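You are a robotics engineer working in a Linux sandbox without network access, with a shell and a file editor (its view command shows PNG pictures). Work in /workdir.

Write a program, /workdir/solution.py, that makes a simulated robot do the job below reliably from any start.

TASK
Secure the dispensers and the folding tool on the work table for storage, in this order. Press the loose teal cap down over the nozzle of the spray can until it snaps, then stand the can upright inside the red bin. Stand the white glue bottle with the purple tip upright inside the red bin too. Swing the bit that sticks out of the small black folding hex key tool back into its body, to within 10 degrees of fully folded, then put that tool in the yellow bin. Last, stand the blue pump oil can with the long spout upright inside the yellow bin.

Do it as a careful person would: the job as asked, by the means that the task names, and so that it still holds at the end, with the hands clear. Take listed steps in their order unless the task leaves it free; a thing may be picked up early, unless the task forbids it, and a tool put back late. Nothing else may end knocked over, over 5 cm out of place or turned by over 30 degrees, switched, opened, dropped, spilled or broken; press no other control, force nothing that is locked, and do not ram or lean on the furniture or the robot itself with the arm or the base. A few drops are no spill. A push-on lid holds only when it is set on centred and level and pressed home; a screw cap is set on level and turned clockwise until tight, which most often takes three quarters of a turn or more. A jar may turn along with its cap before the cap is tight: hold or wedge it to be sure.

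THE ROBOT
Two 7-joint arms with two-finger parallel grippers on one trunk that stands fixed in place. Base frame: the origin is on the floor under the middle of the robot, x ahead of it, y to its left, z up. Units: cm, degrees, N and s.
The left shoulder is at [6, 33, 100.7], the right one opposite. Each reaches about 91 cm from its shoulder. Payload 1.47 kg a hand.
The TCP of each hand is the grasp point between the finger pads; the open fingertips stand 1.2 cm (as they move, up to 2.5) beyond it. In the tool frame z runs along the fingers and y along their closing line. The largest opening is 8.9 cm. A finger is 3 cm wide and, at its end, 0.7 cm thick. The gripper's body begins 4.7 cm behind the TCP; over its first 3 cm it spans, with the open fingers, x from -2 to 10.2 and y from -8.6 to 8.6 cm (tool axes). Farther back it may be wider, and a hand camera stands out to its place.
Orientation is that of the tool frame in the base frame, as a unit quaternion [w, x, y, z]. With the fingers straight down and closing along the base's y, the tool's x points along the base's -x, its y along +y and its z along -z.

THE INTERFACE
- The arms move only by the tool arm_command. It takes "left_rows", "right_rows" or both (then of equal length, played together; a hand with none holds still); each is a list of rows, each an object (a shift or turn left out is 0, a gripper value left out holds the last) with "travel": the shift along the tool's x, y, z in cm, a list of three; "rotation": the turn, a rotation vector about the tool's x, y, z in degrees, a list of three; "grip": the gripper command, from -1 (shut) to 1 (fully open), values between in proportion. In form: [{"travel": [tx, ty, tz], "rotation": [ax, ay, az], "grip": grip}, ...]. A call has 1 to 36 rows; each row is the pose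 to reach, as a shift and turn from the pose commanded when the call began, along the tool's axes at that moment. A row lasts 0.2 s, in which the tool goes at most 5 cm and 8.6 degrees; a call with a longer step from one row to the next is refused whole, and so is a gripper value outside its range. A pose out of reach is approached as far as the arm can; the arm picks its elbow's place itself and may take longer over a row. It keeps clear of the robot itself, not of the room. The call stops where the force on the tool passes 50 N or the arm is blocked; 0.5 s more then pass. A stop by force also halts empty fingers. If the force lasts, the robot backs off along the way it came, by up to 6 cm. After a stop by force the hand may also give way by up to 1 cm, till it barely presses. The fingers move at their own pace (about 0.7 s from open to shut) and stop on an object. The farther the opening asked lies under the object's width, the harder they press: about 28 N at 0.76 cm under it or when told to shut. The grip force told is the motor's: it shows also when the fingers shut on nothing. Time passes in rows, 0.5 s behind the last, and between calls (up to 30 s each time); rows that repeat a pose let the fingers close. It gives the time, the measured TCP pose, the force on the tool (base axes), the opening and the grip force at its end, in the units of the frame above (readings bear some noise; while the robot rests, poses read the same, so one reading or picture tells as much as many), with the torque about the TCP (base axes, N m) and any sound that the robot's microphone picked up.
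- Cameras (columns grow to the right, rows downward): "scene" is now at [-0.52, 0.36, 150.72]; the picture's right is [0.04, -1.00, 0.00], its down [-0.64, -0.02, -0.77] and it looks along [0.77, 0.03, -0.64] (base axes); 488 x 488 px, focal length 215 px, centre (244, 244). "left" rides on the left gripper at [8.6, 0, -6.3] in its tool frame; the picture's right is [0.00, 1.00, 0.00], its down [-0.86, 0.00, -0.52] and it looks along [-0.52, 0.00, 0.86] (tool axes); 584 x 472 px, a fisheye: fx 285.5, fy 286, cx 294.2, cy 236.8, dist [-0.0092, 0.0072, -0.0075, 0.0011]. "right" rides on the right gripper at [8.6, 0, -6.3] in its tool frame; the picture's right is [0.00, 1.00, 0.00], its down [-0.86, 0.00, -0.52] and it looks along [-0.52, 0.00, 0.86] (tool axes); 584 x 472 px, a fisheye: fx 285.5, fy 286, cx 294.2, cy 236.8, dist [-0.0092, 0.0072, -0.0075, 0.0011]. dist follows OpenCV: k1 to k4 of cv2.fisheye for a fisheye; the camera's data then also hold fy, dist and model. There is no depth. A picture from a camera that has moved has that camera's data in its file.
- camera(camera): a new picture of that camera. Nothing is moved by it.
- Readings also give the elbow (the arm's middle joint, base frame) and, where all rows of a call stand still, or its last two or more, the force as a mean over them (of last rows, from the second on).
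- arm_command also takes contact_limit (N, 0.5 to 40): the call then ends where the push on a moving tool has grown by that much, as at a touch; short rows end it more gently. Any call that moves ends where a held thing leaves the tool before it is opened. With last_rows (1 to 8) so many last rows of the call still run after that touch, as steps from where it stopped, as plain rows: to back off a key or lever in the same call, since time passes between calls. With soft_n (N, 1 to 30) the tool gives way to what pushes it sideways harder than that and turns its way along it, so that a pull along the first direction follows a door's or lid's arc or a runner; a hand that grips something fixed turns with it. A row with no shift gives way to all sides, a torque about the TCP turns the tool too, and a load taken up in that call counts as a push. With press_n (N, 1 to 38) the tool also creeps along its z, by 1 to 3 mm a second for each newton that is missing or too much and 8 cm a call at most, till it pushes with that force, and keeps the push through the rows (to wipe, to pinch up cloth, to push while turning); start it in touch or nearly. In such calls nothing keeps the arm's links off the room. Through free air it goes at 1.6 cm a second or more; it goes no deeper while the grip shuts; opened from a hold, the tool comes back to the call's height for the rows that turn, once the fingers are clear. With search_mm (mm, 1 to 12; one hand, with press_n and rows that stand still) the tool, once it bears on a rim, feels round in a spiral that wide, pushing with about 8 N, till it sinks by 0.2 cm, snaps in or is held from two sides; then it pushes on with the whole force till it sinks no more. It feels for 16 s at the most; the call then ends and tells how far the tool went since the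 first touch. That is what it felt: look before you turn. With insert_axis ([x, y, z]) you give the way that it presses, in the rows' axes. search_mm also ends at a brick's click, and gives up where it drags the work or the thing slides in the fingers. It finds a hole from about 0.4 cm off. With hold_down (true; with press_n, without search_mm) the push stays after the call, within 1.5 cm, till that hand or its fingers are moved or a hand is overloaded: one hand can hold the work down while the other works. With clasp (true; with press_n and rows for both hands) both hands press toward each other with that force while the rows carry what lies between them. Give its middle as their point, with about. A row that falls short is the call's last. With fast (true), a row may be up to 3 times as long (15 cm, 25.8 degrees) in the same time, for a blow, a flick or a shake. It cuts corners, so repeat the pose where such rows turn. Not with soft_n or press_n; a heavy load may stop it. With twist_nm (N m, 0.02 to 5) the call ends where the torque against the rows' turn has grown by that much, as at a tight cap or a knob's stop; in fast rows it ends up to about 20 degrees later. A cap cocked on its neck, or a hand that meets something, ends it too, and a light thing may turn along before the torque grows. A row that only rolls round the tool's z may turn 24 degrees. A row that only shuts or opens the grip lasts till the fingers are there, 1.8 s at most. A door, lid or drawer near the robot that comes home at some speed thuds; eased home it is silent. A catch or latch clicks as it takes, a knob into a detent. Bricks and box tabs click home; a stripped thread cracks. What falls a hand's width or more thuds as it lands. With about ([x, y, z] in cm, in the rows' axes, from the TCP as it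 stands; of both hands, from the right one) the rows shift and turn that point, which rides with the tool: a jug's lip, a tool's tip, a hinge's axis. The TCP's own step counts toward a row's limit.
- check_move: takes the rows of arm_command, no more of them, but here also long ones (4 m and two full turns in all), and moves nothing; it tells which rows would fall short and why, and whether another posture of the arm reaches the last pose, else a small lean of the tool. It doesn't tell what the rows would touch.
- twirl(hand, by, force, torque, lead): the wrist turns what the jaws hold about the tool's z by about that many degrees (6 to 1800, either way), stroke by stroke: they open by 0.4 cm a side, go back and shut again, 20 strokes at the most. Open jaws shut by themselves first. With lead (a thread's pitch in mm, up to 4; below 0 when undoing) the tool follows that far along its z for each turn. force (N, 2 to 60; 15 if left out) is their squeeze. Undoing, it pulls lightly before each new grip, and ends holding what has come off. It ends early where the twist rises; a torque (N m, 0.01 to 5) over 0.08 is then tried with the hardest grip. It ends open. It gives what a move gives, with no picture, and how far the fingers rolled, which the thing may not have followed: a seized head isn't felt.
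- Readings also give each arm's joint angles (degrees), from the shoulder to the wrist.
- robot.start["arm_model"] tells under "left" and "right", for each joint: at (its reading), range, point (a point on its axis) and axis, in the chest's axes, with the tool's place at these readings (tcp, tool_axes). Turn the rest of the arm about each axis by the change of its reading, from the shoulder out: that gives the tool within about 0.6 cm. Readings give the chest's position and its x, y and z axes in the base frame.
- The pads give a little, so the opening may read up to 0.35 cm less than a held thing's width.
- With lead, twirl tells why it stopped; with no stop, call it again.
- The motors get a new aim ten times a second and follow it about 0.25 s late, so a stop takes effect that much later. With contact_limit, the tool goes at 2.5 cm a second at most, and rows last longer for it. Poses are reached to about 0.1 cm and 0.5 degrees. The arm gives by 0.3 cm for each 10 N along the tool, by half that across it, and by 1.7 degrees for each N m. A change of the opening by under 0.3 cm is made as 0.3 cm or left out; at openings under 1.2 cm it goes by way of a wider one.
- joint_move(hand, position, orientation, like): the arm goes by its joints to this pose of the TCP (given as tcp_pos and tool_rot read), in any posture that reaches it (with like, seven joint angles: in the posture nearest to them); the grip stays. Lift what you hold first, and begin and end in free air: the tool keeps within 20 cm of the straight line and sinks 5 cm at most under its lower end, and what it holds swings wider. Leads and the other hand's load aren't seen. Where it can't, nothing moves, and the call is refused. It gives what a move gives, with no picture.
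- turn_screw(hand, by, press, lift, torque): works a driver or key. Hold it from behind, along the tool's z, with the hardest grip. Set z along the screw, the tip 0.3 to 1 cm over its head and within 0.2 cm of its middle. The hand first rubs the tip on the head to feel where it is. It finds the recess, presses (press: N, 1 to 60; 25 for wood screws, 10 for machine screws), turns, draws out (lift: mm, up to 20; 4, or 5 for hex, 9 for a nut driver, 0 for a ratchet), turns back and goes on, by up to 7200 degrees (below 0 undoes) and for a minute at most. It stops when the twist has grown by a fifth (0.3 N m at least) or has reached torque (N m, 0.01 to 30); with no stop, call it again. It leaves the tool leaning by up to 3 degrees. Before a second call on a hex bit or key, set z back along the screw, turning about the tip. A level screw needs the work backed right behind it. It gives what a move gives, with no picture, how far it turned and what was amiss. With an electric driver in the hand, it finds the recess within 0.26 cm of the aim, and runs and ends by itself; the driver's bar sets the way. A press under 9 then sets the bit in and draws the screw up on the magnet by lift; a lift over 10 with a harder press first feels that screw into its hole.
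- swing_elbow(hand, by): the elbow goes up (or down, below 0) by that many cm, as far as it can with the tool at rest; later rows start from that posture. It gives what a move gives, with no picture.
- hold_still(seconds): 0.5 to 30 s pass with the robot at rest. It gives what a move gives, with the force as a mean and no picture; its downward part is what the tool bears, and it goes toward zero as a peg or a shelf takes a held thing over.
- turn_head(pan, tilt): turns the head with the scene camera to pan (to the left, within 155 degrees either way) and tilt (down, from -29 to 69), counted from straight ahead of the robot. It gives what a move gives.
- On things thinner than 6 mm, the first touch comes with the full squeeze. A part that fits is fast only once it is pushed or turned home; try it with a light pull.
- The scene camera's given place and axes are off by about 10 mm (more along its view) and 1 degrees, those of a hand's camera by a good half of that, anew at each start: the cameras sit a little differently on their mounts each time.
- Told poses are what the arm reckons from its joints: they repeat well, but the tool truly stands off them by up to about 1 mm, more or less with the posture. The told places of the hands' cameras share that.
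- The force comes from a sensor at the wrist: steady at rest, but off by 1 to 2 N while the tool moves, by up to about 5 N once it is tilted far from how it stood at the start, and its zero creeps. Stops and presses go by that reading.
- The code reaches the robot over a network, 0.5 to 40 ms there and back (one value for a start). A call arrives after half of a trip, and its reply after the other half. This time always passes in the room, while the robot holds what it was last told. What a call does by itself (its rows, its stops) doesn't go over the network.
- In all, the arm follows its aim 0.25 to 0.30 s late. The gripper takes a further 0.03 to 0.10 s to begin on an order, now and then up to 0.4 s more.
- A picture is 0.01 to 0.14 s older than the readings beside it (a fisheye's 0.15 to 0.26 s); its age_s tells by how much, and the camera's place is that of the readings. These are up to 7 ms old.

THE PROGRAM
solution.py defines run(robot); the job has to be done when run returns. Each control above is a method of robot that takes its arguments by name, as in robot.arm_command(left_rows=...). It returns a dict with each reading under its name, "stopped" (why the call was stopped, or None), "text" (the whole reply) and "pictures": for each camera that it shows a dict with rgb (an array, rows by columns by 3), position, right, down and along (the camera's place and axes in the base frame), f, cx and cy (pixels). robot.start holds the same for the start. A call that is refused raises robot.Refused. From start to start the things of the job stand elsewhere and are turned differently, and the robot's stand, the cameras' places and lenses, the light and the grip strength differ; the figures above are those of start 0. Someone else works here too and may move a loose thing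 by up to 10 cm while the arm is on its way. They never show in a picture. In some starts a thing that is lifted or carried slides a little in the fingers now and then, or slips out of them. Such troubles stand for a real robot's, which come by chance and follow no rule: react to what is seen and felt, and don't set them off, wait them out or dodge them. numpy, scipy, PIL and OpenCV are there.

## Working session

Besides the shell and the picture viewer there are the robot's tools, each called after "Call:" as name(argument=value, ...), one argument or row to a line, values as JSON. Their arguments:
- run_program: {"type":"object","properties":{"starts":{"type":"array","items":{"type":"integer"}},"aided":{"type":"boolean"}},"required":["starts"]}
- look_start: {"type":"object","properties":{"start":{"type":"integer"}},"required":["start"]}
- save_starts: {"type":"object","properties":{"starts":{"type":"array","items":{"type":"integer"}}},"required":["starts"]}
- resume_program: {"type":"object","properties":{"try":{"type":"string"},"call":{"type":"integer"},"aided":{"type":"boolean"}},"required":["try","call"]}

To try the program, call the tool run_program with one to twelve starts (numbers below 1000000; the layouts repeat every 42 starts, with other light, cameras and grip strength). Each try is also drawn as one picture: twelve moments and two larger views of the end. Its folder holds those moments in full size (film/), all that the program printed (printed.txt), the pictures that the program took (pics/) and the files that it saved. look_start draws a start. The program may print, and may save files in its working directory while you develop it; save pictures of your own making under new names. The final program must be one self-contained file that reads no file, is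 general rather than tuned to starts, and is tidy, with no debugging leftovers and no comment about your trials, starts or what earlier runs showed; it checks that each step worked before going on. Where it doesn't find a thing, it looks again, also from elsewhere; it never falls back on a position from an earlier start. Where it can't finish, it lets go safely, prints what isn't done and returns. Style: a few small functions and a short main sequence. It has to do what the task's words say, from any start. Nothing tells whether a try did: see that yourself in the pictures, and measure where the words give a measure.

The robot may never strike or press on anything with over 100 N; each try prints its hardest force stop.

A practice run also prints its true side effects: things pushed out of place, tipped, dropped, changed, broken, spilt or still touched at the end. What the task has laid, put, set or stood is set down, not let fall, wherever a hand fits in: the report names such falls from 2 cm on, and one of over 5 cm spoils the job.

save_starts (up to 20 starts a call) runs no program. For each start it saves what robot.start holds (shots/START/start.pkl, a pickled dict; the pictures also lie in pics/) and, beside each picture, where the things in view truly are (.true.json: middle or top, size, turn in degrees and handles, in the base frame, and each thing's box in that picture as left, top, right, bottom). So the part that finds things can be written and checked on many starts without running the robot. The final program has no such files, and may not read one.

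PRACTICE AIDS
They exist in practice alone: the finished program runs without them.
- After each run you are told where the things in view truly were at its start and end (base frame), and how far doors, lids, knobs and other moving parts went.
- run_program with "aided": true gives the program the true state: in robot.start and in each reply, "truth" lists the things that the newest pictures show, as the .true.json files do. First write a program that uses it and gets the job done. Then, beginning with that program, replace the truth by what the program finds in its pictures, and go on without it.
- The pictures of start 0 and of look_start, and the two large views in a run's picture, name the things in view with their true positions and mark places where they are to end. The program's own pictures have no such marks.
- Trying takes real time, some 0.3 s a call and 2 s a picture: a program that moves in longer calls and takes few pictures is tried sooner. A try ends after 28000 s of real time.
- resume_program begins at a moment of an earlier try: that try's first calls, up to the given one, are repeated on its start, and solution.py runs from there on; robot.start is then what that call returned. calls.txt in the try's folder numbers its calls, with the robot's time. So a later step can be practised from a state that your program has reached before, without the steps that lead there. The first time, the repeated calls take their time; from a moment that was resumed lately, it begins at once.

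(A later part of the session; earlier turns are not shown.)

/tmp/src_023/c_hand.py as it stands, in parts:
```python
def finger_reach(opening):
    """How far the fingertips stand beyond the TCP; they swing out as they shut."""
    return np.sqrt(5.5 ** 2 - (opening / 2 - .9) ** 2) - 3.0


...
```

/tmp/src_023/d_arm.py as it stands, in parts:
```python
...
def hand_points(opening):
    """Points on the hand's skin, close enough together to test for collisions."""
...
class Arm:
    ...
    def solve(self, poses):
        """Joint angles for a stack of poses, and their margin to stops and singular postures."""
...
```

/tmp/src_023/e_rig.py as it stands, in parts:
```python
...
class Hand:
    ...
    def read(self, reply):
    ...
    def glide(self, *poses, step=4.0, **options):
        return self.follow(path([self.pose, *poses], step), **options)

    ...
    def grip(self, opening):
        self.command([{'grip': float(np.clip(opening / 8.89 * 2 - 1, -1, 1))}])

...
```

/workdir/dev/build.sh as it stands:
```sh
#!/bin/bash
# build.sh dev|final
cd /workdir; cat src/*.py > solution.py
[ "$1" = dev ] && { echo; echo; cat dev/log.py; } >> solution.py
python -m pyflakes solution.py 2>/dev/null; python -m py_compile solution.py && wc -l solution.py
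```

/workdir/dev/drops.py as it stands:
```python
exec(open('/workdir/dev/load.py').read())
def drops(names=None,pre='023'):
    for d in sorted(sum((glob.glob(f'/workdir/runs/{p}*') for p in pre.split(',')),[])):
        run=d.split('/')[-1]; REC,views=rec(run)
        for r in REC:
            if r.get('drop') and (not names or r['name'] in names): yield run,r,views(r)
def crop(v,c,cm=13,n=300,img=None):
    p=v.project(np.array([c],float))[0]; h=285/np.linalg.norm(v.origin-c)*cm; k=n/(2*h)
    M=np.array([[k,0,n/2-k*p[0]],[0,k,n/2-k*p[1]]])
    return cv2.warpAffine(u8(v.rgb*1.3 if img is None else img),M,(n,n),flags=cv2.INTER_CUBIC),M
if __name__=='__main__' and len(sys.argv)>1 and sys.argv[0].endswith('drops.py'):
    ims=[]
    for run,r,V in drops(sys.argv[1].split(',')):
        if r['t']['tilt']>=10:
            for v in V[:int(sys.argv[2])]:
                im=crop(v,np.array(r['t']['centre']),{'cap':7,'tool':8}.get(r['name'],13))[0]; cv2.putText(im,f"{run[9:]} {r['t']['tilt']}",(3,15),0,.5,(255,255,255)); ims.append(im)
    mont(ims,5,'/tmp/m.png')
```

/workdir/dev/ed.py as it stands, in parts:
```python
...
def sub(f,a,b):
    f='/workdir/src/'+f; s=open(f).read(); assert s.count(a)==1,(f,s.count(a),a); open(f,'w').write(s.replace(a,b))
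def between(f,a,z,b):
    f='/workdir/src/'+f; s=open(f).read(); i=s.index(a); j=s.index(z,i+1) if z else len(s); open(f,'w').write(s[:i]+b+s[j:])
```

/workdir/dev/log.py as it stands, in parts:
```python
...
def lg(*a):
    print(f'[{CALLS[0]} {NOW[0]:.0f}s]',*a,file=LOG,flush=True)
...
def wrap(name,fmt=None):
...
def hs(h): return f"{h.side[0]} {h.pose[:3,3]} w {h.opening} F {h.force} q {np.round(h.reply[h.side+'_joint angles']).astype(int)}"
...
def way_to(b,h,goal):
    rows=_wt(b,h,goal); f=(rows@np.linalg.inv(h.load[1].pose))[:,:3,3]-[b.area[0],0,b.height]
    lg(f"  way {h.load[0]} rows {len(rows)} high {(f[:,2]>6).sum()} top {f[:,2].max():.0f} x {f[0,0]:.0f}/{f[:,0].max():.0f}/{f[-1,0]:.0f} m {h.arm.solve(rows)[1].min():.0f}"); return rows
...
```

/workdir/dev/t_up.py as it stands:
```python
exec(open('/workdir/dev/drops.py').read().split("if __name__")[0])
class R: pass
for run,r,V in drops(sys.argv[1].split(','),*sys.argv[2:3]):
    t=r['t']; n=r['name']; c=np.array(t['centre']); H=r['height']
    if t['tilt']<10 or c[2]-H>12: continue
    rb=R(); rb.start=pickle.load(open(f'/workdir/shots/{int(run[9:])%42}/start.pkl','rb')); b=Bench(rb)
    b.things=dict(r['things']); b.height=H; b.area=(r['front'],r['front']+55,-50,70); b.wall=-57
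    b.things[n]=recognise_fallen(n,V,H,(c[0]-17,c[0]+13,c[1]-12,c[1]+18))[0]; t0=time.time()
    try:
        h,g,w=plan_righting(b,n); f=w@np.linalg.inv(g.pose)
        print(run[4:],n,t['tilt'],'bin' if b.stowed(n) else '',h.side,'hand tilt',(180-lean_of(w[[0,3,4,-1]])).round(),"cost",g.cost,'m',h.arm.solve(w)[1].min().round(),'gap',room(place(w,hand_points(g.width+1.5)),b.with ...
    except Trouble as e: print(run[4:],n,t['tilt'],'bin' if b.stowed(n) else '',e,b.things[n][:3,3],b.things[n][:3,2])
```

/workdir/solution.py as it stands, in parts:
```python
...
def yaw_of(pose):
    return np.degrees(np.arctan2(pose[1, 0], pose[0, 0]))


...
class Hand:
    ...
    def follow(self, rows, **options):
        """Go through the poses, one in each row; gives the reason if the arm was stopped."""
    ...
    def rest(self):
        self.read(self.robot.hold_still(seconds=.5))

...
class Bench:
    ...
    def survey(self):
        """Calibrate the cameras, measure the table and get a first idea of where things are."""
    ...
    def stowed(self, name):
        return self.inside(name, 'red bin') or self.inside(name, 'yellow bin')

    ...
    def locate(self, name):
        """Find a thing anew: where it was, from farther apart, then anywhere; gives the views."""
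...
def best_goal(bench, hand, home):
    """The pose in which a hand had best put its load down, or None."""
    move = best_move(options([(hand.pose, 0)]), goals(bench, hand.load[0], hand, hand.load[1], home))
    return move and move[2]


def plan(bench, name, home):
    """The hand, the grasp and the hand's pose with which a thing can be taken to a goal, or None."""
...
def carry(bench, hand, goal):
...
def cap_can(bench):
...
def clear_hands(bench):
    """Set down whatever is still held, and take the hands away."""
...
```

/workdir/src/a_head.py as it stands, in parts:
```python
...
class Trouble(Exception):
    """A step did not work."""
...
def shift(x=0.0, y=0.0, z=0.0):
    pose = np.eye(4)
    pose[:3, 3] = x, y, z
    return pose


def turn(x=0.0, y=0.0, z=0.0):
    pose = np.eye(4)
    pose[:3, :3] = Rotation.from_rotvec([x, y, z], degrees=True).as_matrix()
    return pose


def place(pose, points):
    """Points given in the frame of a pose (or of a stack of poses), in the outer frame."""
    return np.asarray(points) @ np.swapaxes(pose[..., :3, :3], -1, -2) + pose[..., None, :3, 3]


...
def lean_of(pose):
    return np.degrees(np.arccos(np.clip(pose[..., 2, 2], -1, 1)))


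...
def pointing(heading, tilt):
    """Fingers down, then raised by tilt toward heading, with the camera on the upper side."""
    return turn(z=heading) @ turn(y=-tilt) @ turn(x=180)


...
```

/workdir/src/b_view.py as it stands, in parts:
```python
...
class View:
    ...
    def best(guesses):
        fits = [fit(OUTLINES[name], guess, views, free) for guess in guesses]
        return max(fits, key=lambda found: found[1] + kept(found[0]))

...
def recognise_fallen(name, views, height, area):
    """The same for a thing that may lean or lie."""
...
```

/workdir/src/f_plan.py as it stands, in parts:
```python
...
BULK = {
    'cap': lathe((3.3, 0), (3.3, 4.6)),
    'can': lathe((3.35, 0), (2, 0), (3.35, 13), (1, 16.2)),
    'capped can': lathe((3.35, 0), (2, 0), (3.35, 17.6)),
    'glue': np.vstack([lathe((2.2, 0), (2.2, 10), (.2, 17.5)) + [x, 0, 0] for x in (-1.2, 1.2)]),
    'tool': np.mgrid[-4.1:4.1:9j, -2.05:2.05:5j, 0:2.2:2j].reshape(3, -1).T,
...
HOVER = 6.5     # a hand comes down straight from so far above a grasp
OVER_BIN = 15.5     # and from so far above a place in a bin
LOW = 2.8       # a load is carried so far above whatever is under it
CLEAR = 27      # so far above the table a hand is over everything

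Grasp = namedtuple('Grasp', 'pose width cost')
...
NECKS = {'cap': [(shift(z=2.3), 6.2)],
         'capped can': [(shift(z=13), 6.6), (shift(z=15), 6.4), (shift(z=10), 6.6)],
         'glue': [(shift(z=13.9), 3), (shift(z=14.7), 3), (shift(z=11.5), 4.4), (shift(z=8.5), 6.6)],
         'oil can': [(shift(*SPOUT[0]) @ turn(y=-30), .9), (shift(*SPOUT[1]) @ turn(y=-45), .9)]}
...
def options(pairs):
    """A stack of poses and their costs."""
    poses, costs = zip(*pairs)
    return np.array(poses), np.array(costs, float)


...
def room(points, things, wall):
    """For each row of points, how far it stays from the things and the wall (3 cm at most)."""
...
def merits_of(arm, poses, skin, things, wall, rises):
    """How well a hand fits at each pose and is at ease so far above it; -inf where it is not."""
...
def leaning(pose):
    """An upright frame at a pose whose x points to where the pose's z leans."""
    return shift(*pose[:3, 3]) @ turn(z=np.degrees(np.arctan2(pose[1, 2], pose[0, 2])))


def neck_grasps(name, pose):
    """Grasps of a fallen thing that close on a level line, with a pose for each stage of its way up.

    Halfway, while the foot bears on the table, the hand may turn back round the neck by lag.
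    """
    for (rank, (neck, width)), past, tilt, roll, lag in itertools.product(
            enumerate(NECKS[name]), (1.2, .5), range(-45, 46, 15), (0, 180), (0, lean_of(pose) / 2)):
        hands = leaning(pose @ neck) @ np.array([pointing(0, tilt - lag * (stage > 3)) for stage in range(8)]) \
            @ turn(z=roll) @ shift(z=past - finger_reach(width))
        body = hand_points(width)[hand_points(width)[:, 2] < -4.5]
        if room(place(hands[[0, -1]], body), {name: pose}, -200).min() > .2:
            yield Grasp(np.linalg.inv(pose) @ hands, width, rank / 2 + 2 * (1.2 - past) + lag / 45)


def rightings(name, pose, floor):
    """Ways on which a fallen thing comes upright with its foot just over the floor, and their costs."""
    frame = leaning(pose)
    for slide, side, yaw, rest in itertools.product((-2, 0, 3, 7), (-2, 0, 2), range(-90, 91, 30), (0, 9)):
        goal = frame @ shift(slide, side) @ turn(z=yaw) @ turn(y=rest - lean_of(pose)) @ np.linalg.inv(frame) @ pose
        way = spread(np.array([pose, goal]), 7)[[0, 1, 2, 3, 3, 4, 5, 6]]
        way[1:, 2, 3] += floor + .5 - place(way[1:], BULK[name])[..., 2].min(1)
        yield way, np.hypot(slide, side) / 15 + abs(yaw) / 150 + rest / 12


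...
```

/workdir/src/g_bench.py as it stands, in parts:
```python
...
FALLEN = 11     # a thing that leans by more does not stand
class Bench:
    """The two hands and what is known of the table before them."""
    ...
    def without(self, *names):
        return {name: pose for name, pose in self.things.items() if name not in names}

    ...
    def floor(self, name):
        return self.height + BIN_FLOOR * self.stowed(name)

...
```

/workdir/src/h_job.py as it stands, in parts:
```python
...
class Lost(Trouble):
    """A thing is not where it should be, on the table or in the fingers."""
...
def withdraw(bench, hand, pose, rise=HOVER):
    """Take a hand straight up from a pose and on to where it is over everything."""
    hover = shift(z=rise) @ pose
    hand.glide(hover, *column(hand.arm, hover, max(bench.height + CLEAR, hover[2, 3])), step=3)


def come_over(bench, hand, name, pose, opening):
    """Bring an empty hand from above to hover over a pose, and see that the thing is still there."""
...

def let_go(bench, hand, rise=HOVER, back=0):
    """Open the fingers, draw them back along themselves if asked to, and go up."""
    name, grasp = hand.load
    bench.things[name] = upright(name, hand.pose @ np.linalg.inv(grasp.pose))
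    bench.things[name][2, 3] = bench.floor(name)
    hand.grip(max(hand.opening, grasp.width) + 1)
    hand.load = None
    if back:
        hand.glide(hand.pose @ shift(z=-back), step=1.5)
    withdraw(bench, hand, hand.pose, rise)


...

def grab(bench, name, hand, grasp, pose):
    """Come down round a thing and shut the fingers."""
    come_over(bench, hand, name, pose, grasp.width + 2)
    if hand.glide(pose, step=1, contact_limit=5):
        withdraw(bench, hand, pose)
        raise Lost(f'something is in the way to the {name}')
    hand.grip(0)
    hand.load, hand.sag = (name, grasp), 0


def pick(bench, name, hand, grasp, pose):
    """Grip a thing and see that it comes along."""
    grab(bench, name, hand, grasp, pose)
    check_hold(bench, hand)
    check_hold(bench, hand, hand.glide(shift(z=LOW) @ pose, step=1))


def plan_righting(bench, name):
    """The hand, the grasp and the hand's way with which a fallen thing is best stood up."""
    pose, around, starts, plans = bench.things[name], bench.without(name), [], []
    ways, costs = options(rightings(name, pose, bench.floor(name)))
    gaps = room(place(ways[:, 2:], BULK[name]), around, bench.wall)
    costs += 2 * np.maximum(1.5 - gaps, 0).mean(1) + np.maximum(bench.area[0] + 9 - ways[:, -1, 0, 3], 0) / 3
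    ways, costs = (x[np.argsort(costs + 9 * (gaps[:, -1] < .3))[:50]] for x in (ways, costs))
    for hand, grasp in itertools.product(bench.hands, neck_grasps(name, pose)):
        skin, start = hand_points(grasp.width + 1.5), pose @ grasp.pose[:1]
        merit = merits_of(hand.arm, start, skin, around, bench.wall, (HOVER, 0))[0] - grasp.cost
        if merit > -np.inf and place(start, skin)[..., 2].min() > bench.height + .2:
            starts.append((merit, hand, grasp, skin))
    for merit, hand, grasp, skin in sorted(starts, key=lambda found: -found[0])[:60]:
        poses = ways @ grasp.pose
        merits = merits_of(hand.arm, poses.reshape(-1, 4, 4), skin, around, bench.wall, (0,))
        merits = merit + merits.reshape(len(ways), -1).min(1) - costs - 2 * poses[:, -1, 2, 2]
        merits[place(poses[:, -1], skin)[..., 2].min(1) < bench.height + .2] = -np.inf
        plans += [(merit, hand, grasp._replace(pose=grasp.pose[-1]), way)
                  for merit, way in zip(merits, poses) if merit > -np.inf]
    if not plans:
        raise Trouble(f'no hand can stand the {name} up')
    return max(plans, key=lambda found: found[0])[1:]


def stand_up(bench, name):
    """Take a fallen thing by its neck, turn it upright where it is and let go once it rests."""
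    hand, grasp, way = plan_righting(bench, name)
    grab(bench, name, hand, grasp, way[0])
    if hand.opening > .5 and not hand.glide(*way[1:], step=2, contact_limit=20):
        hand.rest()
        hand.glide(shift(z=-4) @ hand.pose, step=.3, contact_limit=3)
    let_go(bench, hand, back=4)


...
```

```bash
cd /workdir; cat > /tmp/l.py <<'E'
exec(open('/workdir/dev/drops.py').read().split("if __name__")[0])
class R: pass
for run,r,V in drops(['glue']):
    t=r['t']; n=r['name']; c=np.array(t['centre']); H=r['height']
    if t['tilt']<40 or t['tilt']>89: continue
    rb=R(); rb.start=pickle.load(open(f'/workdir/shots/{int(run[9:])%42}/start.pkl','rb')); b=Bench(rb)
    b.things=dict(r['things']); b.height=H; b.area=(r['front'],r['front']+55,-50,70); b.wall=-57
    pose=b.things[n]=recognise_fallen(n,V,H,(c[0]-17,c[0]+13,c[1]-12,c[1]+18))[0]; around=b.without(n)
    B=np.linalg.inv(b.things['red bin']); print(run,'axis in bin frame',place(B@pose,[(0,0,0),(0,0,8.5),(0,0,13.9),(0,0,17.5)]).round(1).tolist(),'bin err',(b.things['red bin'][:3,3]-r['truth']['red bin']['centre'])[:2])
    h=b.hands[1]; best={}
    for g in neck_grasps(n,pose):
        P=pose@g.pose[:1]; sk=hand_points(g.width+1.5); m0=h.arm.solve(P)[1][0]; g0=room(place(P,sk),around,b.wall)[0]
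        k=(g.width,round(g.pose[0,2,3]/3))
        if m0>0: best.setdefault(g.width,[]).append((round(g0,1),round(180-lean_of(P[0])),round(g.cost,1)))
    for k,v in best.items(): print('   ',k,sorted(set(v))[::-1][:6])
E
python /tmp/l.py | sed 's/np.float64//g'
```

```text
023_start10 axis in bin frame [[1.3, -18.6, 2.3], [2.6, -12.2, 7.7], [3.4, -8.2, 11.2], [4.0, -5.5, 13.6]] bin err [-0.29 -0.83]
    3 [((0.0), 45, (2.5)), ((0.0), 45, (2.0)), ((0.0), 45, 1.9), ((0.0), 45, 1.4), ((0.0), 45, (1.1)), ((0.0), 45, (0.6))]
    4.4 [((0.2), 45, (3.0)), ((0.2), 45, 2.4), ((-0.0), 45, (1.6)), ((-0.0), 45, 1.0), ((0.0), 30, (3.0)), ((0.0), 30, 2.4)]
    6.6 [((-0.1), 45, (3.5)), ((-0.1), 45, 2.9), ((-0.1), 0, 2.9), ((-0.2), 30, (3.5)), ((-0.2), 30, 2.9), ((-0.2), 15, (3.5))]
023_start11 axis in bin frame [[-1.8, -1.3, 2.9], [5.7, -3.5, 6.2], [10.5, -4.9, 8.3], [13.7, -5.8, 9.7]] bin err [-0.26  0.25]
    3 [((0.0), 45, (2.6)), ((0.0), 45, (2.1)), ((0.0), 45, 1.9), ((0.0), 45, 1.4), ((0.0), 45, (1.2)), ((0.0), 45, (0.7))]
    4.4 [((0.0), 45, (3.1)), ((0.0), 45, 2.4), ((0.0), 45, (1.7)), ((0.0), 45, 1.0), ((0.0), 30, (3.1)), ((0.0), 30, 2.4)]
    6.6 [((0.0), 45, (3.6)), ((0.0), 45, 2.9), ((0.0), 45, (2.2)), ((0.0), 45, 1.5), ((0.0), 30, (3.6)), ((0.0), 30, 2.9)]
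023_start5 axis in bin frame [[18.0, -5.7, 2.1], [10.4, -6.1, 5.9], [5.6, -6.4, 8.3], [2.4, -6.6, 9.9]] bin err [ 4.8  -1.54]
    3 [((0.8), 15, (2.6)), ((0.8), 15, (2.1)), ((0.8), 15, 1.9), ((0.8), 15, 1.4), ((0.8), 15, (1.2)), ((0.8), 15, 0.5)]
    4.4 [((0.7), 0, (3.1)), ((0.7), 0, 2.4), ((0.4), 0, 1.0), ((0.2), 15, (3.1)), ((0.2), 15, 2.4), ((0.0), 45, (3.1))]
    6.6 [((0.0), 15, 2.9), ((0.0), 15, 1.5), ((0.0), 0, 2.9), ((0.0), 0, 1.5)]
023_start8 axis in bin frame [[5.1, 4.2, 2.1], [-1.7, -0.9, 2.8], [-6.0, -4.1, 3.2], [-8.9, -6.3, 3.5]] bin err [-0.2  -0.26]
    3 [((0.0), 30, (2.9)), ((0.0), 30, (2.4)), ((0.0), 30, 1.9), ((0.0), 30, (1.5)), ((0.0), 30, 1.4), ((0.0), 30, (1.0))]
    4.4 [((0.0), 30, (3.4)), ((0.0), 30, 2.4), ((0.0), 30, (2.0)), ((0.0), 30, 1.0), ((0.0), 15, (3.4)), ((0.0), 15, 2.4)]
    6.6 [((0.0), 15, (3.9)), ((0.0), 15, 2.9), ((0.0), 15, (2.5)), ((0.0), 15, 1.5), ((0.0), 0, (3.9)), ((0.0), 0, 2.9)]
```

```bash
cd /workdir; cat > /tmp/e.py <<'E'
exec(open('/workdir/dev/ed.py').read())
between('f_plan.py','def neck_grasps(','def rightings(','''def neck_grasps(name, pose, neck, width):
    """Grasps of a fallen thing, each as it is taken and as it is held in the end, and their costs.

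    While the thing rests half up, fingers that close on a level line may turn back round its neck.
    """
    frame, skin = leaning(pose @ neck) @ turn(y=lean_of(pose @ neck)), hand_points(width + 2)
    kinds = [(roll, 0) for roll in range(-90, 91, 30)] + [(0, lean_of(pose) / 2)]
    hands, costs = options(
        ([frame @ turn(z=roll) @ pointing(0, tilt) @ turn(z=flip) @ shift(z=past - finger_reach(width))
          for tilt in (first, first - lag)], abs(roll) / 90 + lag / 45 - 2 * past)
        for (roll, lag), first, flip, past in itertools.product(kinds, range(0, 91, 15), (0, 180), (1.2, .5)))
    fine = room(place(hands, skin[skin[:, 2] < -1]), {name: pose}, -200).min(1) > .1
    return np.linalg.inv(pose) @ hands[fine], costs[fine]


''')
between('h_job.py','def plan_righting(','def stand_up(','''def plan_righting(bench, name):
    """The hand, the grasp and the hand's way with which a fallen thing is best stood up."""
    def worst(hand, poses, width):
        """For each row of poses, the merit of its worst."""
        flat, skin = poses.reshape(-1, 4, 4), hand_points(width + 1.5)
        merits = merits_of(hand.arm, flat, skin, around, bench.wall, (0,)) - flat[:, 2, 2]
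        merits[place(flat, skin[::3])[..., 2].min(1) < bench.height + .2] = -np.inf
        return merits.reshape(poses.shape[:2]).min(1)

    pose, around, starts, plans = bench.things[name], bench.without(name), [], []
    ways, costs = options(rightings(name, pose, bench.floor(name)))
    gaps = room(place(ways[:, 2:], BULK[name]), around, bench.wall)
    costs += 2 * np.maximum(1.5 - gaps, 0).mean(1) + np.maximum(bench.area[0] + 9 - ways[:, -1, 0, 3], 0) / 3
    ways, costs = (x[np.argsort(costs + 9 * (gaps[:, -1] < .3))[:50]] for x in (ways, costs))
    for hand, (rank, (neck, width)) in itertools.product(bench.hands, enumerate(NECKS[name])):
        grasps, extra = neck_grasps(name, pose, neck, width)
        first = pose @ grasps[:, 0]
        merits = worst(hand, np.stack([first, first @ BACK, shift(z=HOVER) @ first @ BACK], 1), width)
        starts += [(merit, hand, grasp, width) for merit, grasp in zip(merits - extra - rank / 2, grasps)]
    for merit, hand, grasp, width in sorted(starts, key=lambda found: -found[0])[:50]:
        poses = ways @ grasp.repeat(4, 0)
        merits = merit + worst(hand, np.concatenate([poses, poses[:, -1:] @ BACK], 1), width) - costs
        plans.append((merits.max(), hand, Grasp(grasp[1], width, 0), poses[np.argmax(merits)]))
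    merit, *best = max(plans, key=lambda found: found[0])
    if merit == -np.inf:
        raise Trouble(f'no hand can stand the {name} up')
    return best


''')
between('h_job.py','def grab(','def pick(','''def grab(bench, name, hand, grasp, *way):
    """Come down round a thing along a way and shut the fingers."""
    come_over(bench, hand, name, way[0], grasp.width + 2)
    if hand.glide(*way, step=1, contact_limit=5):
        hand.glide(way[0])
        withdraw(bench, hand, way[0])
        raise Lost(f'something is in the way to the {name}')
    hand.grip(0)
    hand.load, hand.sag = (name, grasp), 0


''')
sub('h_job.py','''    if hand.glide(*way, step=1, contact_limit=5):
        hand.glide(way[0])
        withdraw(bench, hand, way[0])
''','''    if hand.glide(*way, step=1, contact_limit=5):
        hand.glide(*way[:-1], shift(z=1) @ (way[0] if way[1:] else hand.pose))
        withdraw(bench, hand, way[0])
''') if 0 else None
sub('h_job.py','''        hand.glide(way[0])
        withdraw(bench, hand, way[0])
''','''        withdraw(bench, hand, way[0])
''')
sub('h_job.py','grab(bench, name, hand, grasp, way[0])','grab(bench, name, hand, grasp, way[0] @ BACK, way[0])')
sub('h_job.py','let_go(bench, hand, back=4)','let_go(bench, hand, backward=True)')
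sub('h_job.py','rise=HOVER, back=0):','rise=HOVER, backward=False):')
sub('h_job.py','''    if back:
        hand.glide(hand.pose @ shift(z=-back), step=1.5)''','''    if backward:
        hand.glide(hand.pose @ BACK, step=1.5)''')
sub('f_plan.py','''CLEAR = 27 ''','''BACK = shift(z=-5)  # or, at a fallen thing, from so far back along its fingers
CLEAR = 27 ''')
sub('f_plan.py','''BACK = shift(z=-5)  # or, at a fallen thing, from so far back along its fingers
''','')
sub('f_plan.py','''LOW = 2.8 ''','''BACK = shift(z=-5)  # it comes to a fallen thing from so far back along its fingers
LOW = 2.8 ''')
E
python /tmp/e.py; sed -i 's/,"cost",g.cost/,"w",g.width,"slope",np.degrees(np.arcsin(w[0,2,1])).round()/; s/^    b.things\[n\]=recog/    for k in ("red bin","yellow bin"):\n        if k in r["truth"]: b.things[k]=shift(*r["truth"][k]["centre"][:2],H)@turn(z=r["truth"][k]["yaw"]-90)\n    b.things[n]=recog/' dev/t_up.py;  python dev/t_up.py "glue,oil can,capped can,cap"
```

```text
start10 glue 46  right hand tilt [10. 35. 10. 35.] w 4.4 slope -0.0 m 33.0 gap 0.6 7s
start10 oil can 91  no hand can stand the oil can up [ 77.82 -31.31  76.53] [ 0.85 -0.52 -0.07]
start11 glue 65 bin no hand can stand the glue up [ 60.92 -12.08  74.56] [ 0.92 -0.09  0.39]
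start11 oil can 19  right hand tilt [27. 36. 36. 45.] w 0.9 slope 22.0 m 29.0 gap 2.4 5s
start12 oil can 72 bin left hand tilt [23. 28. 28. 59.] w 0.9 slope -23.0 m 6.0 gap 0.7 6s
start3 glue 90  right hand tilt [27. 20. 29. 17.] w 3 slope -0.0 m 29.0 gap 1.9 6s
start3 capped can 90 bin no hand can stand the capped can up [61.16 -0.84 74.82] [-0.24 -0.97  0.02]
start4 glue 30 bin right hand tilt [15. 13. 13. 30.] w 3 slope -15.0 m 24.0 gap 1.0 6s
start4 oil can 40 bin left hand tilt [16. 23. 23. 33.] w 0.9 slope -0.0 m 29.0 gap 2.2 5s
start5 glue 60  right hand tilt [30. 55. 55. 75.] w 6.6 slope -27.0 m 23.0 gap 1.9 4s
start5 oil can 91  right hand tilt [45. 58. 58. 64.] w 0.9 slope -28.0 m 20.0 gap 3.0 3s
start8 glue 88 bin no hand can stand the glue up [ 60.07 -17.35  73.7 ] [0.78 0.63 0.08]
start8 cap 90  no hand can stand the cap up [84.34 14.38 74.75] [-0.31 -0.95 -0.02]
start9 glue 21 bin right hand tilt [ 9. 19. 19. 30.] w 3 slope 0.0 m 8.0 gap 1.1 6s
start9 oil can 13  right hand tilt [11.  7. 14. 10.] w 0.9 slope 0.0 m 18.0 gap 1.9 4s
start9 capped can 90  left hand tilt [42. 28. 28. 60.] w 6.6 slope 30.0 m 9.0 gap 1.8 5s
```

```bash
cd /workdir; cat > dev/drop.py <<'E'

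# experiment: topple things, then stand them up
def _truth(b,name):
    t=TRUTH.get('can' if name=='capped can' else name)
    return t and f"tilt {t['tilt']} c {t['centre']}"
def _topple(b,name,rng):
    b.locate(name); at_bin=rng.random()<.45 and name!='cap'
    direct=at_bin and plan(b,name,True); found=direct or plan(b,name,False)
    if not found: print(name,'no plan'); return
    h,g=found[:2]; pick(b,name,*found); goal=best_goal(b,h,bool(direct))
    if direct:
        rows=way_to(b,h,shift(z=LOW)@goal); z=(rows@np.linalg.inv(g.pose))[:,2,3]-b.height; hi=np.flatnonzero(z>7)
        k=rng.choice(hi) if len(hi) else len(rows)//2
        h.follow(rows[:k+1]); let_go(b,h); return 'bin'
    carry(b,h,shift(z=LOW)@goal); T=h.pose@np.linalg.inv(g.pose); P=None
    for _ in range(60):
        a=rng.uniform(-180,180); F=shift(*T[:3,3])@turn(z=a); t={'cap':62,'tool':66}.get(name,38)
        if name=='cap':  F=shift(*T[:3,3])@turn(z=yaw_of(h.pose)+rng.choice([0,180]))
        Q=F@turn(y=t)@np.linalg.inv(F)@h.pose; Q[2,3]+=b.height+1.5-min(place(Q@np.linalg.inv(g.pose),BULK[name])[:,2].min(),place(Q,hand_points(g.width+2))[:,2].min())
        tip=place(F,[(19 if name not in('cap','tool') else 6,0,3)])[0]
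        if tip[0]>b.area[0]+3 and h.arm.solve(Q[None])[1][0]>5 and room(place(Q[None],hand_points(6)),b.without(name),b.wall)[0]>1 and room(place(F[None],np.linspace((0,0,3),(17,0,3),9)),b.without(name),b.wall)[0]>1: P=Q; break
    if P is not None: h.glide(P,step=2)
    h.grip(min(8.89,g.width+3)); h.robot.hold_still(seconds=1); let_go(b,h,backward=True); return 'table'
def _recover(b,name):
    for k in range(4):
        if name!='cap': b.locate('red bin')
        V=b.locate(name); b.hands[0].rest(); lean=lean_of(b.things[name])
        print(f'   {name} seen lean {lean:.0f} n{len(V)}','BIN' if b.stowed(name) else '',_truth(b,name),f'call {CALLS[0]}')
        t=TRUTH.get('can' if name=='capped can' else name)
        REC.append(dict(name=name,drop=True,calls=[v.call for v in V],height=b.height,front=b.area[0],truth=dict(TRUTH),t=t,true=None,things=dict(b.things)))
        if lean<FALLEN: return k
        with contextlib.suppress(Lost): stand_up(b,name)
    raise Trouble('still down')
def _run(robot):
    b=Bench(robot); b.survey(); rng=np.random.default_rng(int(abs(b.things['glue'][1,3])*1000))
    for name in NAMES:
        try:
            if name=='capped can': cap_can(b)
            print(name,_topple(b,name,rng)); _recover(b,name)
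        except Trouble as e:
            print(name,'trouble',e); clear_hands(b)
            if name in('cap','capped can'): return
NAMES=('glue','oil can','capped can')
E
cat >> dev/log.py <<'E'
_rf=recognise_fallen
MID={'glue':(0,0,8.75),'oil can':(-2.9,0,9.3),'capped can':(0,0,8.1),'cap':(0,0,2.3),'tool':(0,0,1.1)}
def recognise_fallen(name,views,*a):
    p,q=_rf(name,views,*a); t=TRUTH.get('can' if name=='capped can' else name)
    lg(f'  see fallen {name} n{len(views)} q {q:.2f} lean {lean_of(p):.0f}',t and f"ttilt {t['tilt']} err {place(p,[MID[name]])[0]-t['centre']}"); return p,q
wrap('plan_righting',lambda r,b,n:f"{n} {r[0].side} w {r[1].width} tilts {(180-lean_of(r[2][[0,3,4,-1]])).round()} slope {np.degrees(np.arcsin(r[2][0,2,1])):.0f} m {r[0].arm.solve(r[2])[1].min():.0f}")
wrap('grab',lambda r,b,n,h,*a:hs(h)); wrap('stand_up')
E
dev/build.sh dev; cat dev/drop.py >> solution.py
```

```text
1548 solution.py
```

Call:
run_program(
  starts=[3,4,5,8,9,10],
  aided=true,
)

```text
start 3: the program crashed; ended at 85 s after 60 calls; force stops 0; side effects: none; picture: runs/024_start3/film.png
truly, at the start (base frame, cm): contact cleaner can middle [53.8, 13.2, 79.6], turned -88.0 degrees; glue bottle middle [65.5, -27.8, 80.2], turned -102.0 degrees; folding hex key tool middle [70.9, 14.0, 72.6], turned -122.0 degrees; parts bin middle [58.3, 44.1, 77.7], turned 23.0 degrees; oil can middle [59.9, -47.2, 80.8], turned -8.0 degrees; parts bin middle [61.0, -7.9, 77.7], turned 163.0 degrees
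truly, at the end (base frame, cm): contact cleaner can middle [53.8, 13.2, 79.6], turned -88.0 degrees; parts bin top [61.0, -7.9, 71.9], turned 163.0 degrees; glue bottle middle [67.0, 9.2, 80.2], turned -90.0 degrees; fold-out cross-head bit middle [75.3, 11.0, 72.5], turned to 178.0 degrees (shut 0.0, open 180.0); folding hex key tool middle [70.9, 14.0, 72.6], turned -122.0 degrees; parts bin middle [58.3, 44.1, 77.7], turned 23.0 degrees; oil can middle [59.9, -47.2, 80.8], turned -8.0 degrees; parts bin top [58.3, 44.1, 71.9], turned 23.0 degrees; three millimetre hex key middle [72.2, 12.1, 72.6], turned to 0.0 degrees (shut 0.0, open 180.0); six millimetre hex key middle [68.8, 14.6, 72.7], turned to 0.0 degrees (shut 0.0, open 180.0); five millimetre hex key middle [69.3, 15.3, 72.7], turned to 0.0 degrees (shut 0.0, open 180.0); four millimetre hex key middle [69.6, 15.9, 72.7], turned to 0.0 degrees (shut 0.0, open 180.0); two millimetre hex key middle [73.2, 13.6, 72.6], turned to 0.0 degrees (shut 0.0, open 180.0); parts bin middle [61.0, -7.9, 77.7], turned 163.0 degrees; lid middle [57.0, 23.0, 73.8], turned 90.0 degrees; black hand vacuum plug middle [84.5, 15.0, 73.4], turned -25.0 degrees
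truly, parts that move: fold-out cross-head bit turns from 0 (shut) to 180 (open) degrees: 178 at the start, 178 to 178 on the way, 178 at the end; six millimetre hex key turns from 0 (shut) to 180 (open) degrees: 0 at the start, 0 to 0 on the way, 0 at the end; five millimetre hex key turns from 0 (shut) to 180 (open) degrees: 0 at the start, 0 to 0 on the way, 0 at the end; two millimetre hex key turns from 0 (shut) to 180 (open) degrees: 0 at the start, 0 to 0 on the way, 0 at the end; fan rotor turns from 0 (shut) to 360 (open) degrees: -0 at the start, -0 to -0 on the way, -0 at the end; hand vacuum switch turns from -11 (shut) to 11 (open) degrees: -11 at the start, -11 to -11 on the way, -11 at the end; four millimetre hex key turns from 0 (shut) to 180 (open) degrees: 0 at the start, 0 to 0 on the way, 0 at the end; three millimetre hex key turns from 0 (shut) to 180 (open) degrees: 0 at the start, 0 to 0 on the way, 0 at the end
Traceback (most recent call last):
  File "solution.py", line 1538, in run
    try: _run(Spy(robot))
         ~~~~^^^^^^^^^^^^
  File "solution.py", line 1587, in _run
    print(name,_topple(b,name,rng)); _recover(b,name)
               ~~~~~~~^^^^^^^^^^^^
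  File "solution.py", line 1571, in _topple
    h.grip(min(8.89,g.width+3)); h.robot.hold_still(seconds=1); let_go(b,h,backward=True); return 'table'
                                                                ~~~~~~^^^^^^^^^^^^^^^^^^^
TypeError: let_go() got an unexpected keyword argument 'backward'

start 4: the program crashed; ended at 82 s after 60 calls; force stops 0; side effects: none; picture: runs/024_start4/film.png
truly, at the start (base frame, cm): contact cleaner can middle [70.5, 23.6, 79.6], turned -85.0 degrees; glue bottle middle [67.3, -23.9, 80.2], turned 168.0 degrees; fold-out cross-head bit middle [56.2, 13.8, 72.5], turned to 178.0 degrees (shut 0.0, open 180.0); folding hex key tool middle [53.6, 18.4, 72.6], turned -149.0 degrees; parts bin middle [63.1, 47.8, 77.7], turned 38.0 degrees; oil can middle [58.2, -50.8, 80.8], turned -131.0 degrees; parts bin middle [65.4, -3.4, 77.7], turned 8.0 degrees
truly, at the end (base frame, cm): contact cleaner can middle [70.5, 23.6, 79.6], turned -85.0 degrees; parts bin top [65.4, -3.4, 71.9], turned 8.0 degrees; glue bottle middle [63.8, 14.6, 80.2], turned 178.0 degrees; fold-out cross-head bit middle [56.2, 13.8, 72.5], turned to 178.0 degrees (shut 0.0, open 180.0); folding hex key tool middle [53.6, 18.4, 72.6], turned -149.0 degrees; parts bin middle [63.1, 47.8, 77.7], turned 38.0 degrees; oil can middle [58.2, -50.8, 80.8], turned -131.0 degrees; parts bin top [63.1, 47.8, 71.9], turned 38.0 degrees; two millimetre hex key middle [55.5, 17.1, 72.6], turned to 0.0 degrees (shut 0.0, open 180.0); three millimetre hex key middle [53.9, 16.1, 72.6], turned to 0.0 degrees (shut 0.0, open 180.0); four millimetre hex key middle [53.3, 20.7, 72.7], turned to 0.0 degrees (shut 0.0, open 180.0);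 five millimetre hex key middle [52.8, 20.3, 72.7], turned to 0.0 degrees (shut 0.0, open 180.0); six millimetre hex key middle [52.0, 19.9, 72.7], turned to 0.0 degrees (shut 0.0, open 180.0); lid middle [57.0, 28.0, 73.8], turned 90.0 degrees; parts bin middle [65.4, -3.4, 77.7], turned 8.0 degrees; black hand vacuum plug middle [84.5, 20.0, 73.4], turned -25.0 degrees
truly, parts that move: fold-out cross-head bit turns from 0 (shut) to 180 (open) degrees: 178 at the start, 178 to 178 on the way, 178 at the end; four millimetre hex key turns from 0 (shut) to 180 (open) degrees: 0 at the start, 0 to 0 on the way, 0 at the end; five millimetre hex key turns from 0 (shut) to 180 (open) degrees: 0 at the start, 0 to 0 on the way, 0 at the end; six millimetre hex key turns from 0 (shut) to 180 (open) degrees: 0 at the start, 0 to 0 on the way, 0 at the end; three millimetre hex key turns from 0 (shut) to 180 (open) degrees: 0 at the start, 0 to 0 on the way, 0 at the end; two millimetre hex key turns from 0 (shut) to 180 (open) degrees: 0 at the start, 0 to 0 on the way, 0 at the end; fan rotor turns from 0 (shut) to 360 (open) degrees: -0 at the start, -0 to -0 on the way, -0 at the end; hand vacuum switch turns from -11 (shut) to 11 (open) degrees: -11 at the start, -11 to -11 on the way, -11 at the end
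Traceback (most recent call last):
  File "solution.py", line 1538, in run
    try: _run(Spy(robot))
         ~~~~^^^^^^^^^^^^
  File "solution.py", line 1587, in _run
    print(name,_topple(b,name,rng)); _recover(b,name)
               ~~~~~~~^^^^^^^^^^^^
  File "solution.py", line 1571, in _topple
    h.grip(min(8.89,g.width+3)); h.robot.hold_still(seconds=1); let_go(b,h,backward=True); return 'table'
                                                                ~~~~~~^^^^^^^^^^^^^^^^^^^
TypeError: let_go() got an unexpected keyword argument 'backward'

start 5: the program crashed; ended at 129 s after 87 calls; force stops 0; side effects: glue tipped; parts bin was pushed out of place; glue is still touched; glue was dropped, not set down; picture: runs/024_start5/film.png
truly, at the start (base frame, cm): contact cleaner can middle [71.8, 21.6, 79.6], turned -24.0 degrees; parts bin top [61.9, -3.9, 71.9], turned 71.0 degrees; glue bottle middle [61.4, -29.6, 80.2], turned 142.0 degrees; folding hex key tool middle [57.3, 13.0, 72.6], turned -153.0 degrees; parts bin middle [60.8, 40.1, 77.7], turned -3.0 degrees; oil can middle [66.4, -54.8, 80.8], turned -16.0 degrees; lid middle [57.0, 23.0, 73.8], turned 90.0 degrees; six millimetre hex key middle [55.8, 14.6, 72.7], turned to 0.0 degrees (shut 0.0, open 180.0); parts bin middle [61.9, -3.9, 77.7], turned 71.0 degrees
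truly, at the end (base frame, cm): contact cleaner can middle [71.8, 21.6, 79.6], turned -24.0 degrees; parts bin top [61.5, -10.0, 71.9], turned 59.0 degrees; glue bottle middle [65.6, -11.6, 78.8], turned 171.0 degrees; fold-out cross-head bit middle [59.5, 8.2, 72.5], turned to 178.0 degrees (shut 0.0, open 180.0); folding hex key tool middle [57.3, 13.0, 72.6], turned -153.0 degrees; parts bin middle [60.8, 40.1, 77.7], turned -3.0 degrees; oil can middle [66.4, -54.8, 80.8], turned -16.0 degrees; parts bin top [60.8, 40.1, 71.9], turned -3.0 degrees; parts bin middle [61.5, -10.0, 77.7], turned 59.0 degrees; spare nozzle wheel middle [55.6, -4.0, 72.4], turned 58.0 degrees; spare nozzle wheel middle [53.2, -9.1, 72.4], turned 58.0 degrees; hand vacuum cord middle [82.6, -12.5, 72.1]; three millimetre hex key middle [57.4, 10.7, 72.6], turned to 0.0 degrees (shut 0.0, open 180.0); two millimetre hex key middle [59.1, 11.5, 72.6], turned to 0.0 degrees (shut 0.0, open 180.0); six millimetre hex key middle [55.8, 14.6, 72.7], turned to 0.0 degrees (shut 0.0, open 180.0); five millimetre hex key middle [56.6, 15.0, 72.7], turned to 0.0 degrees (shut 0.0, open 180.0)
truly, parts that move: six millimetre hex key turns from 0 (shut) to 180 (open) degrees: 0 at the start, 0 to 0 on the way, 0 at the end; fold-out cross-head bit turns from 0 (shut) to 180 (open) degrees: 178 at the start, 178 to 178 on the way, 178 at the end; five millimetre hex key turns from 0 (shut) to 180 (open) degrees: 0 at the start, 0 to 0 on the way, 0 at the end; fan rotor turns from 0 (shut) to 360 (open) degrees: -0 at the start, -0 to -0 on the way, -0 at the end; hand vacuum switch turns from -11 (shut) to 11 (open) degrees: -11 at the start, -11 to -11 on the way, -11 at the end; dust cup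 release button slides from 0 (shut) to 3 (open) mm: -0 at the start, -0 to -0 on the way, -0 at the end; three millimetre hex key turns from 0 (shut) to 180 (open) degrees: 0 at the start, 0 to 0 on the way, 0 at the end; four millimetre hex key turns from 0 (shut) to 180 (open) degrees: 0 at the start, 0 to 0 on the way, 0 at the end
glue bin
   glue seen lean 39 n4 BIN tilt 37 c [66.8, -2.9, 79.9] call 79
Traceback (most recent call last):
  File "solution.py", line 1538, in run
    try: _run(Spy(robot))
         ~~~~^^^^^^^^^^^^
  File "solution.py", line 1587, in _run
    print(name,_topple(b,name,rng)); _recover(b,name)
                                     ~~~~~~~~^^^^^^^^
  File "solution.py", line 1580, in _recover
    with contextlib.suppress(Lost): stand_up(b,name)
                                    ~~~~~~~~^^^^^^^^
  File "solution.py", line 1509, in g
    try: r=f(*a,**k)
           ~^^^^^^^^
  File "solution.py", line 1185, in stand_up
    let_go(bench, hand, backward=True)
    ~~~~~~^^^^^^^^^^^^^^^^^^^^^^^^^^^^
TypeError: let_go() got an unexpected keyword argument 'backward'

start 8: the program crashed; ended at 128 s after 91 calls; force stops 0; side effects: glue was dropped, not set down; picture: runs/024_start8/film.png
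truly, at the start (base frame, cm): contact cleaner can middle [59.8, 9.8, 79.6], turned -176.0 degrees; parts bin top [65.1, -12.9, 71.9], turned -88.0 degrees; glue bottle middle [68.3, -27.4, 80.2], turned 155.0 degrees; folding hex key tool middle [69.6, 14.6, 72.6], turned 166.0 degrees; parts bin middle [67.4, 42.2, 77.7], turned -148.0 degrees; oil can middle [64.3, -56.4, 80.8], turned -104.0 degrees
truly, at the end (base frame, cm): contact cleaner can middle [59.8, 9.8, 79.6], turned -176.0 degrees; parts bin top [65.1, -12.9, 71.9], turned -88.0 degrees; glue bottle middle [66.8, -12.9, 80.6], turned 139.0 degrees; fold-out cross-head bit middle [68.1, 9.5, 72.5], turned to 178.0 degrees (shut 0.0, open 180.0); folding hex key tool middle [69.6, 14.6, 72.6], turned 166.0 degrees; parts bin middle [67.4, 42.2, 77.7], turned -148.0 degrees; oil can middle [69.5, 3.3, 80.8], turned 1.0 degrees; parts bin top [67.4, 42.2, 71.9], turned -148.0 degrees; parts bin middle [65.1, -12.9, 77.7], turned -88.0 degrees; hand vacuum cord middle [87.6, -12.5, 72.1]; silver hand vacuum middle [98.4, -14.2, 79.7], turned 85.0 degrees; six millimetre hex key middle [69.5, 16.8, 72.7], turned to 0.0 degrees (shut 0.0, open 180.0); black hand vacuum plug middle [89.5, 15.0, 73.4], turned -25.0 degrees; dust cup release button middle [106.2, -12.4, 82.6], slid to -0.0 (shut 0.0, open 0.3); hand vacuum switch middle [106.1, -15.0, 86.4], turned to -11.0 degrees (shut -11.0, open 11.0); lid middle [62.0, 23.0, 73.8], turned 90.0 degrees
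truly, parts that move: fold-out cross-head bit turns from 0 (shut) to 180 (open) degrees: 178 at the start, 178 to 178 on the way, 178 at the end; six millimetre hex key turns from 0 (shut) to 180 (open) degrees: 0 at the start, 0 to 0 on the way, 0 at the end; five millimetre hex key turns from 0 (shut) to 180 (open) degrees: 0 at the start, 0 to 0 on the way, 0 at the end; three millimetre hex key turns from 0 (shut) to 180 (open) degrees: 0 at the start, 0 to 0 on the way, 0 at the end; two millimetre hex key turns from 0 (shut) to 180 (open) degrees: 0 at the start, 0 to 0 on the way, 0 at the end; hand vacuum switch turns from -11 (shut) to 11 (open) degrees: -11 at the start, -11 to -11 on the way, -11 at the end; fan rotor turns from 0 (shut) to 360 (open) degrees: -0 at the start, -0 to -0 on the way, -0 at the end; four millimetre hex key turns from 0 (shut) to 180 (open) degrees: 0 at the start, 0 to 0 on the way, 0 at the end
glue bin
   glue seen lean 0 n2 BIN tilt 0 c [66.8, -12.9, 80.6] call 73
Traceback (most recent call last):
  File "solution.py", line 1538, in run
    try: _run(Spy(robot))
         ~~~~^^^^^^^^^^^^
  File "solution.py", line 1587, in _run
    print(name,_topple(b,name,rng)); _recover(b,name)
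               ~~~~~~~^^^^^^^^^^^^
  File "solution.py", line 1571, in _topple
    h.grip(min(8.89,g.width+3)); h.robot.hold_still(seconds=1); let_go(b,h,backward=True); return 'table'
                                                                ~~~~~~^^^^^^^^^^^^^^^^^^^
TypeError: let_go() got an unexpected keyword argument 'backward'

start 9: the program crashed; ended at 140 s after 88 calls; force stops 0; side effects: glue is still touched; picture: runs/024_start9/film.png
truly, at the start (base frame, cm): contact cleaner can middle [51.4, 12.7, 79.6], turned -137.0 degrees; glue bottle middle [59.7, -26.9, 80.2], turned -22.0 degrees; folding hex key tool middle [65.7, 17.4, 72.6], turned 167.0 degrees; parts bin middle [56.2, 45.2, 77.7], turned 0.0 degrees; oil can middle [58.2, -52.8, 80.8], turned 71.0 degrees; parts bin top [56.2, 45.2, 71.9], turned 0.0 degrees; lid middle [52.0, 23.0, 73.8], turned 90.0 degrees; parts bin middle [58.0, -10.0, 77.7], turned 180.0 degrees
truly, at the end (base frame, cm): contact cleaner can middle [51.4, 12.7, 79.6], turned -137.0 degrees; parts bin top [58.0, -10.0, 71.9], turned 180.0 degrees; glue bottle middle [55.4, -31.8, 80.4], turned 51.0 degrees; fold-out cross-head bit middle [64.3, 12.3, 72.5], turned to 178.0 degrees (shut 0.0, open 180.0); folding hex key tool middle [65.7, 17.4, 72.6], turned 167.0 degrees; parts bin middle [56.2, 45.2, 77.7], turned 0.0 degrees; oil can middle [58.2, -52.8, 80.8], turned 71.0 degrees; parts bin top [56.2, 45.2, 71.9], turned 0.0 degrees; spare nozzle wheel middle [56.0, -18.2, 72.4], turned 180.0 degrees; spare nozzle wheel middle [61.5, -17.5, 72.4], turned 180.0 degrees; parts bin middle [58.0, -10.0, 77.7], turned 180.0 degrees; hand vacuum cord middle [77.6, -12.5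, 72.1]; fan cord middle [70.8, -59.3, 74.9]; yellow desk fan middle [94.8, -35.2, 86.2], turned 89.0 degrees; silver hand vacuum middle [88.4, -14.3, 79.7], turned 85.0 degrees; grey fan plug middle [50.0, -72.5, 93.0], turned 180.0 degrees
truly, parts that move: fold-out cross-head bit turns from 0 (shut) to 180 (open) degrees: 178 at the start, 178 to 178 on the way, 178 at the end; six millimetre hex key turns from 0 (shut) to 180 (open) degrees: 0 at the start, 0 to 0 on the way, 0 at the end; five millimetre hex key turns from 0 (shut) to 180 (open) degrees: 0 at the start, 0 to 0 on the way, 0 at the end; three millimetre hex key turns from 0 (shut) to 180 (open) degrees: 0 at the start, 0 to 0 on the way, 0 at the end; two millimetre hex key turns from 0 (shut) to 180 (open) degrees: 0 at the start, 0 to 0 on the way, 0 at the end; hand vacuum switch turns from -11 (shut) to 11 (open) degrees: -11 at the start, -11 to -11 on the way, -11 at the end; dust cup release button slides from 0 (shut) to 3 (open) mm: -0 at the start, -0 to -0 on the way, -0 at the end; fan rotor turns from 0 (shut) to 360 (open) degrees: -0 at the start, -0 to -0 on the way, -0 at the end
glue bin
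   glue seen lean 89 n4  tilt 90 c [58.2, -31.8, 73.6] call 79
Traceback (most recent call last):
  File "solution.py", line 1538, in run
    try: _run(Spy(robot))
         ~~~~^^^^^^^^^^^^
  File "solution.py", line 1587, in _run
    print(name,_topple(b,name,rng)); _recover(b,name)
                                     ~~~~~~~~^^^^^^^^
  File "solution.py", line 1580, in _recover
    with contextlib.suppress(Lost): stand_up(b,name)
                                    ~~~~~~~~^^^^^^^^
  File "solution.py", line 1509, in g
    try: r=f(*a,**k)
           ~^^^^^^^^
  File "solution.py", line 1185, in stand_up
    let_go(bench, hand, backward=True)
    ~~~~~~^^^^^^^^^^^^^^^^^^^^^^^^^^^^
TypeError: let_go() got an unexpected keyword argument 'backward'

start 10: the program crashed; ended at 134 s after 87 calls; force stops 0; side effects: glue is still touched; picture: runs/024_start10/film.png
truly, at the start (base frame, cm): contact cleaner can middle [60.2, 6.7, 79.6], turned 130.0 degrees; parts bin top [65.2, -8.8, 71.9], turned 82.0 degrees; glue bottle middle [58.9, -36.7, 80.2], turned 79.0 degrees; folding hex key tool middle [71.9, 18.1, 72.6], turned -45.0 degrees; parts bin middle [64.1, 38.6, 77.7], turned -33.0 degrees; oil can middle [74.0, -32.8, 80.8], turned 100.0 degrees; parts bin top [64.1, 38.6, 71.9], turned -33.0 degrees; parts bin middle [65.2, -8.8, 77.7], turned 82.0 degrees
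truly, at the end (base frame, cm): contact cleaner can middle [60.2, 6.7, 79.6], turned 130.0 degrees; glue bottle middle [62.8, -7.4, 80.7], turned 54.0 degrees; fold-out cross-head bit middle [75.8, 21.7, 72.5], turned to 178.0 degrees (shut 0.0, open 180.0); folding hex key tool middle [71.9, 18.1, 72.6], turned -45.0 degrees; parts bin middle [64.1, 38.6, 77.7], turned -33.0 degrees; oil can middle [74.0, -32.8, 80.8], turned 100.0 degrees; parts bin top [64.1, 38.6, 71.9], turned -33.0 degrees; parts bin middle [65.5, -8.8, 77.7], turned 82.0 degrees; spare nozzle wheel middle [57.4, -11.3, 72.4], turned 82.0 degrees; spare nozzle wheel middle [57.3, -5.6, 72.4], turned 82.0 degrees; hand vacuum cord middle [87.6, -17.5, 72.1]; six millimetre hex key middle [70.9, 16.2, 72.7], turned to 0.0 degrees (shut 0.0, open 180.0); lid middle [62.0, 18.0, 73.8], turned 90.0 degrees; black hand vacuum plug middle [89.5, 10.0, 73.4], turned -25.0 degrees; silver hand vacuum middle [98.4, -19.2, 79.7], turned 85.0 degrees; dust cup release button middle [106.2, -17.4, 82.6], slid to -0.0 (shut 0.0, open 0.3)
truly, parts that move: fold-out cross-head bit turns from 0 (shut) to 180 (open) degrees: 178 at the start, 178 to 178 on the way, 178 at the end; six millimetre hex key turns from 0 (shut) to 180 (open) degrees: 0 at the start, 0 to 0 on the way, 0 at the end; five millimetre hex key turns from 0 (shut) to 180 (open) degrees: 0 at the start, 0 to 0 on the way, 0 at the end; hand vacuum switch turns from -11 (shut) to 11 (open) degrees: -11 at the start, -11 to -11 on the way, -11 at the end; four millimetre hex key turns from 0 (shut) to 180 (open) degrees: 0 at the start, 0 to 0 on the way, 0 at the end; two millimetre hex key turns from 0 (shut) to 180 (open) degrees: 0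 at the start, 0 to 0 on the way, 0 at the end; dust cup release button slides from 0 (shut) to 3 (open) mm: -0 at the start, -0 to -0 on the way, -0 at the end
glue bin
   glue seen lean 64 n4 BIN tilt 60 c [72.9, -9.9, 77.8] call 79
Traceback (most recent call last):
  File "solution.py", line 1538, in run
    try: _run(Spy(robot))
         ~~~~^^^^^^^^^^^^
  File "solution.py", line 1587, in _run
    print(name,_topple(b,name,rng)); _recover(b,name)
                                     ~~~~~~~~^^^^^^^^
  File "solution.py", line 1580, in _recover
    with contextlib.suppress(Lost): stand_up(b,name)
                                    ~~~~~~~~^^^^^^^^
  File "solution.py", line 1509, in g
    try: r=f(*a,**k)
           ~^^^^^^^^
  File "solution.py", line 1185, in stand_up
    let_go(bench, hand, backward=True)
    ~~~~~~^^^^^^^^^^^^^^^^^^^^^^^^^^^^
TypeError: let_go() got an unexpected keyword argument 'backward'
```

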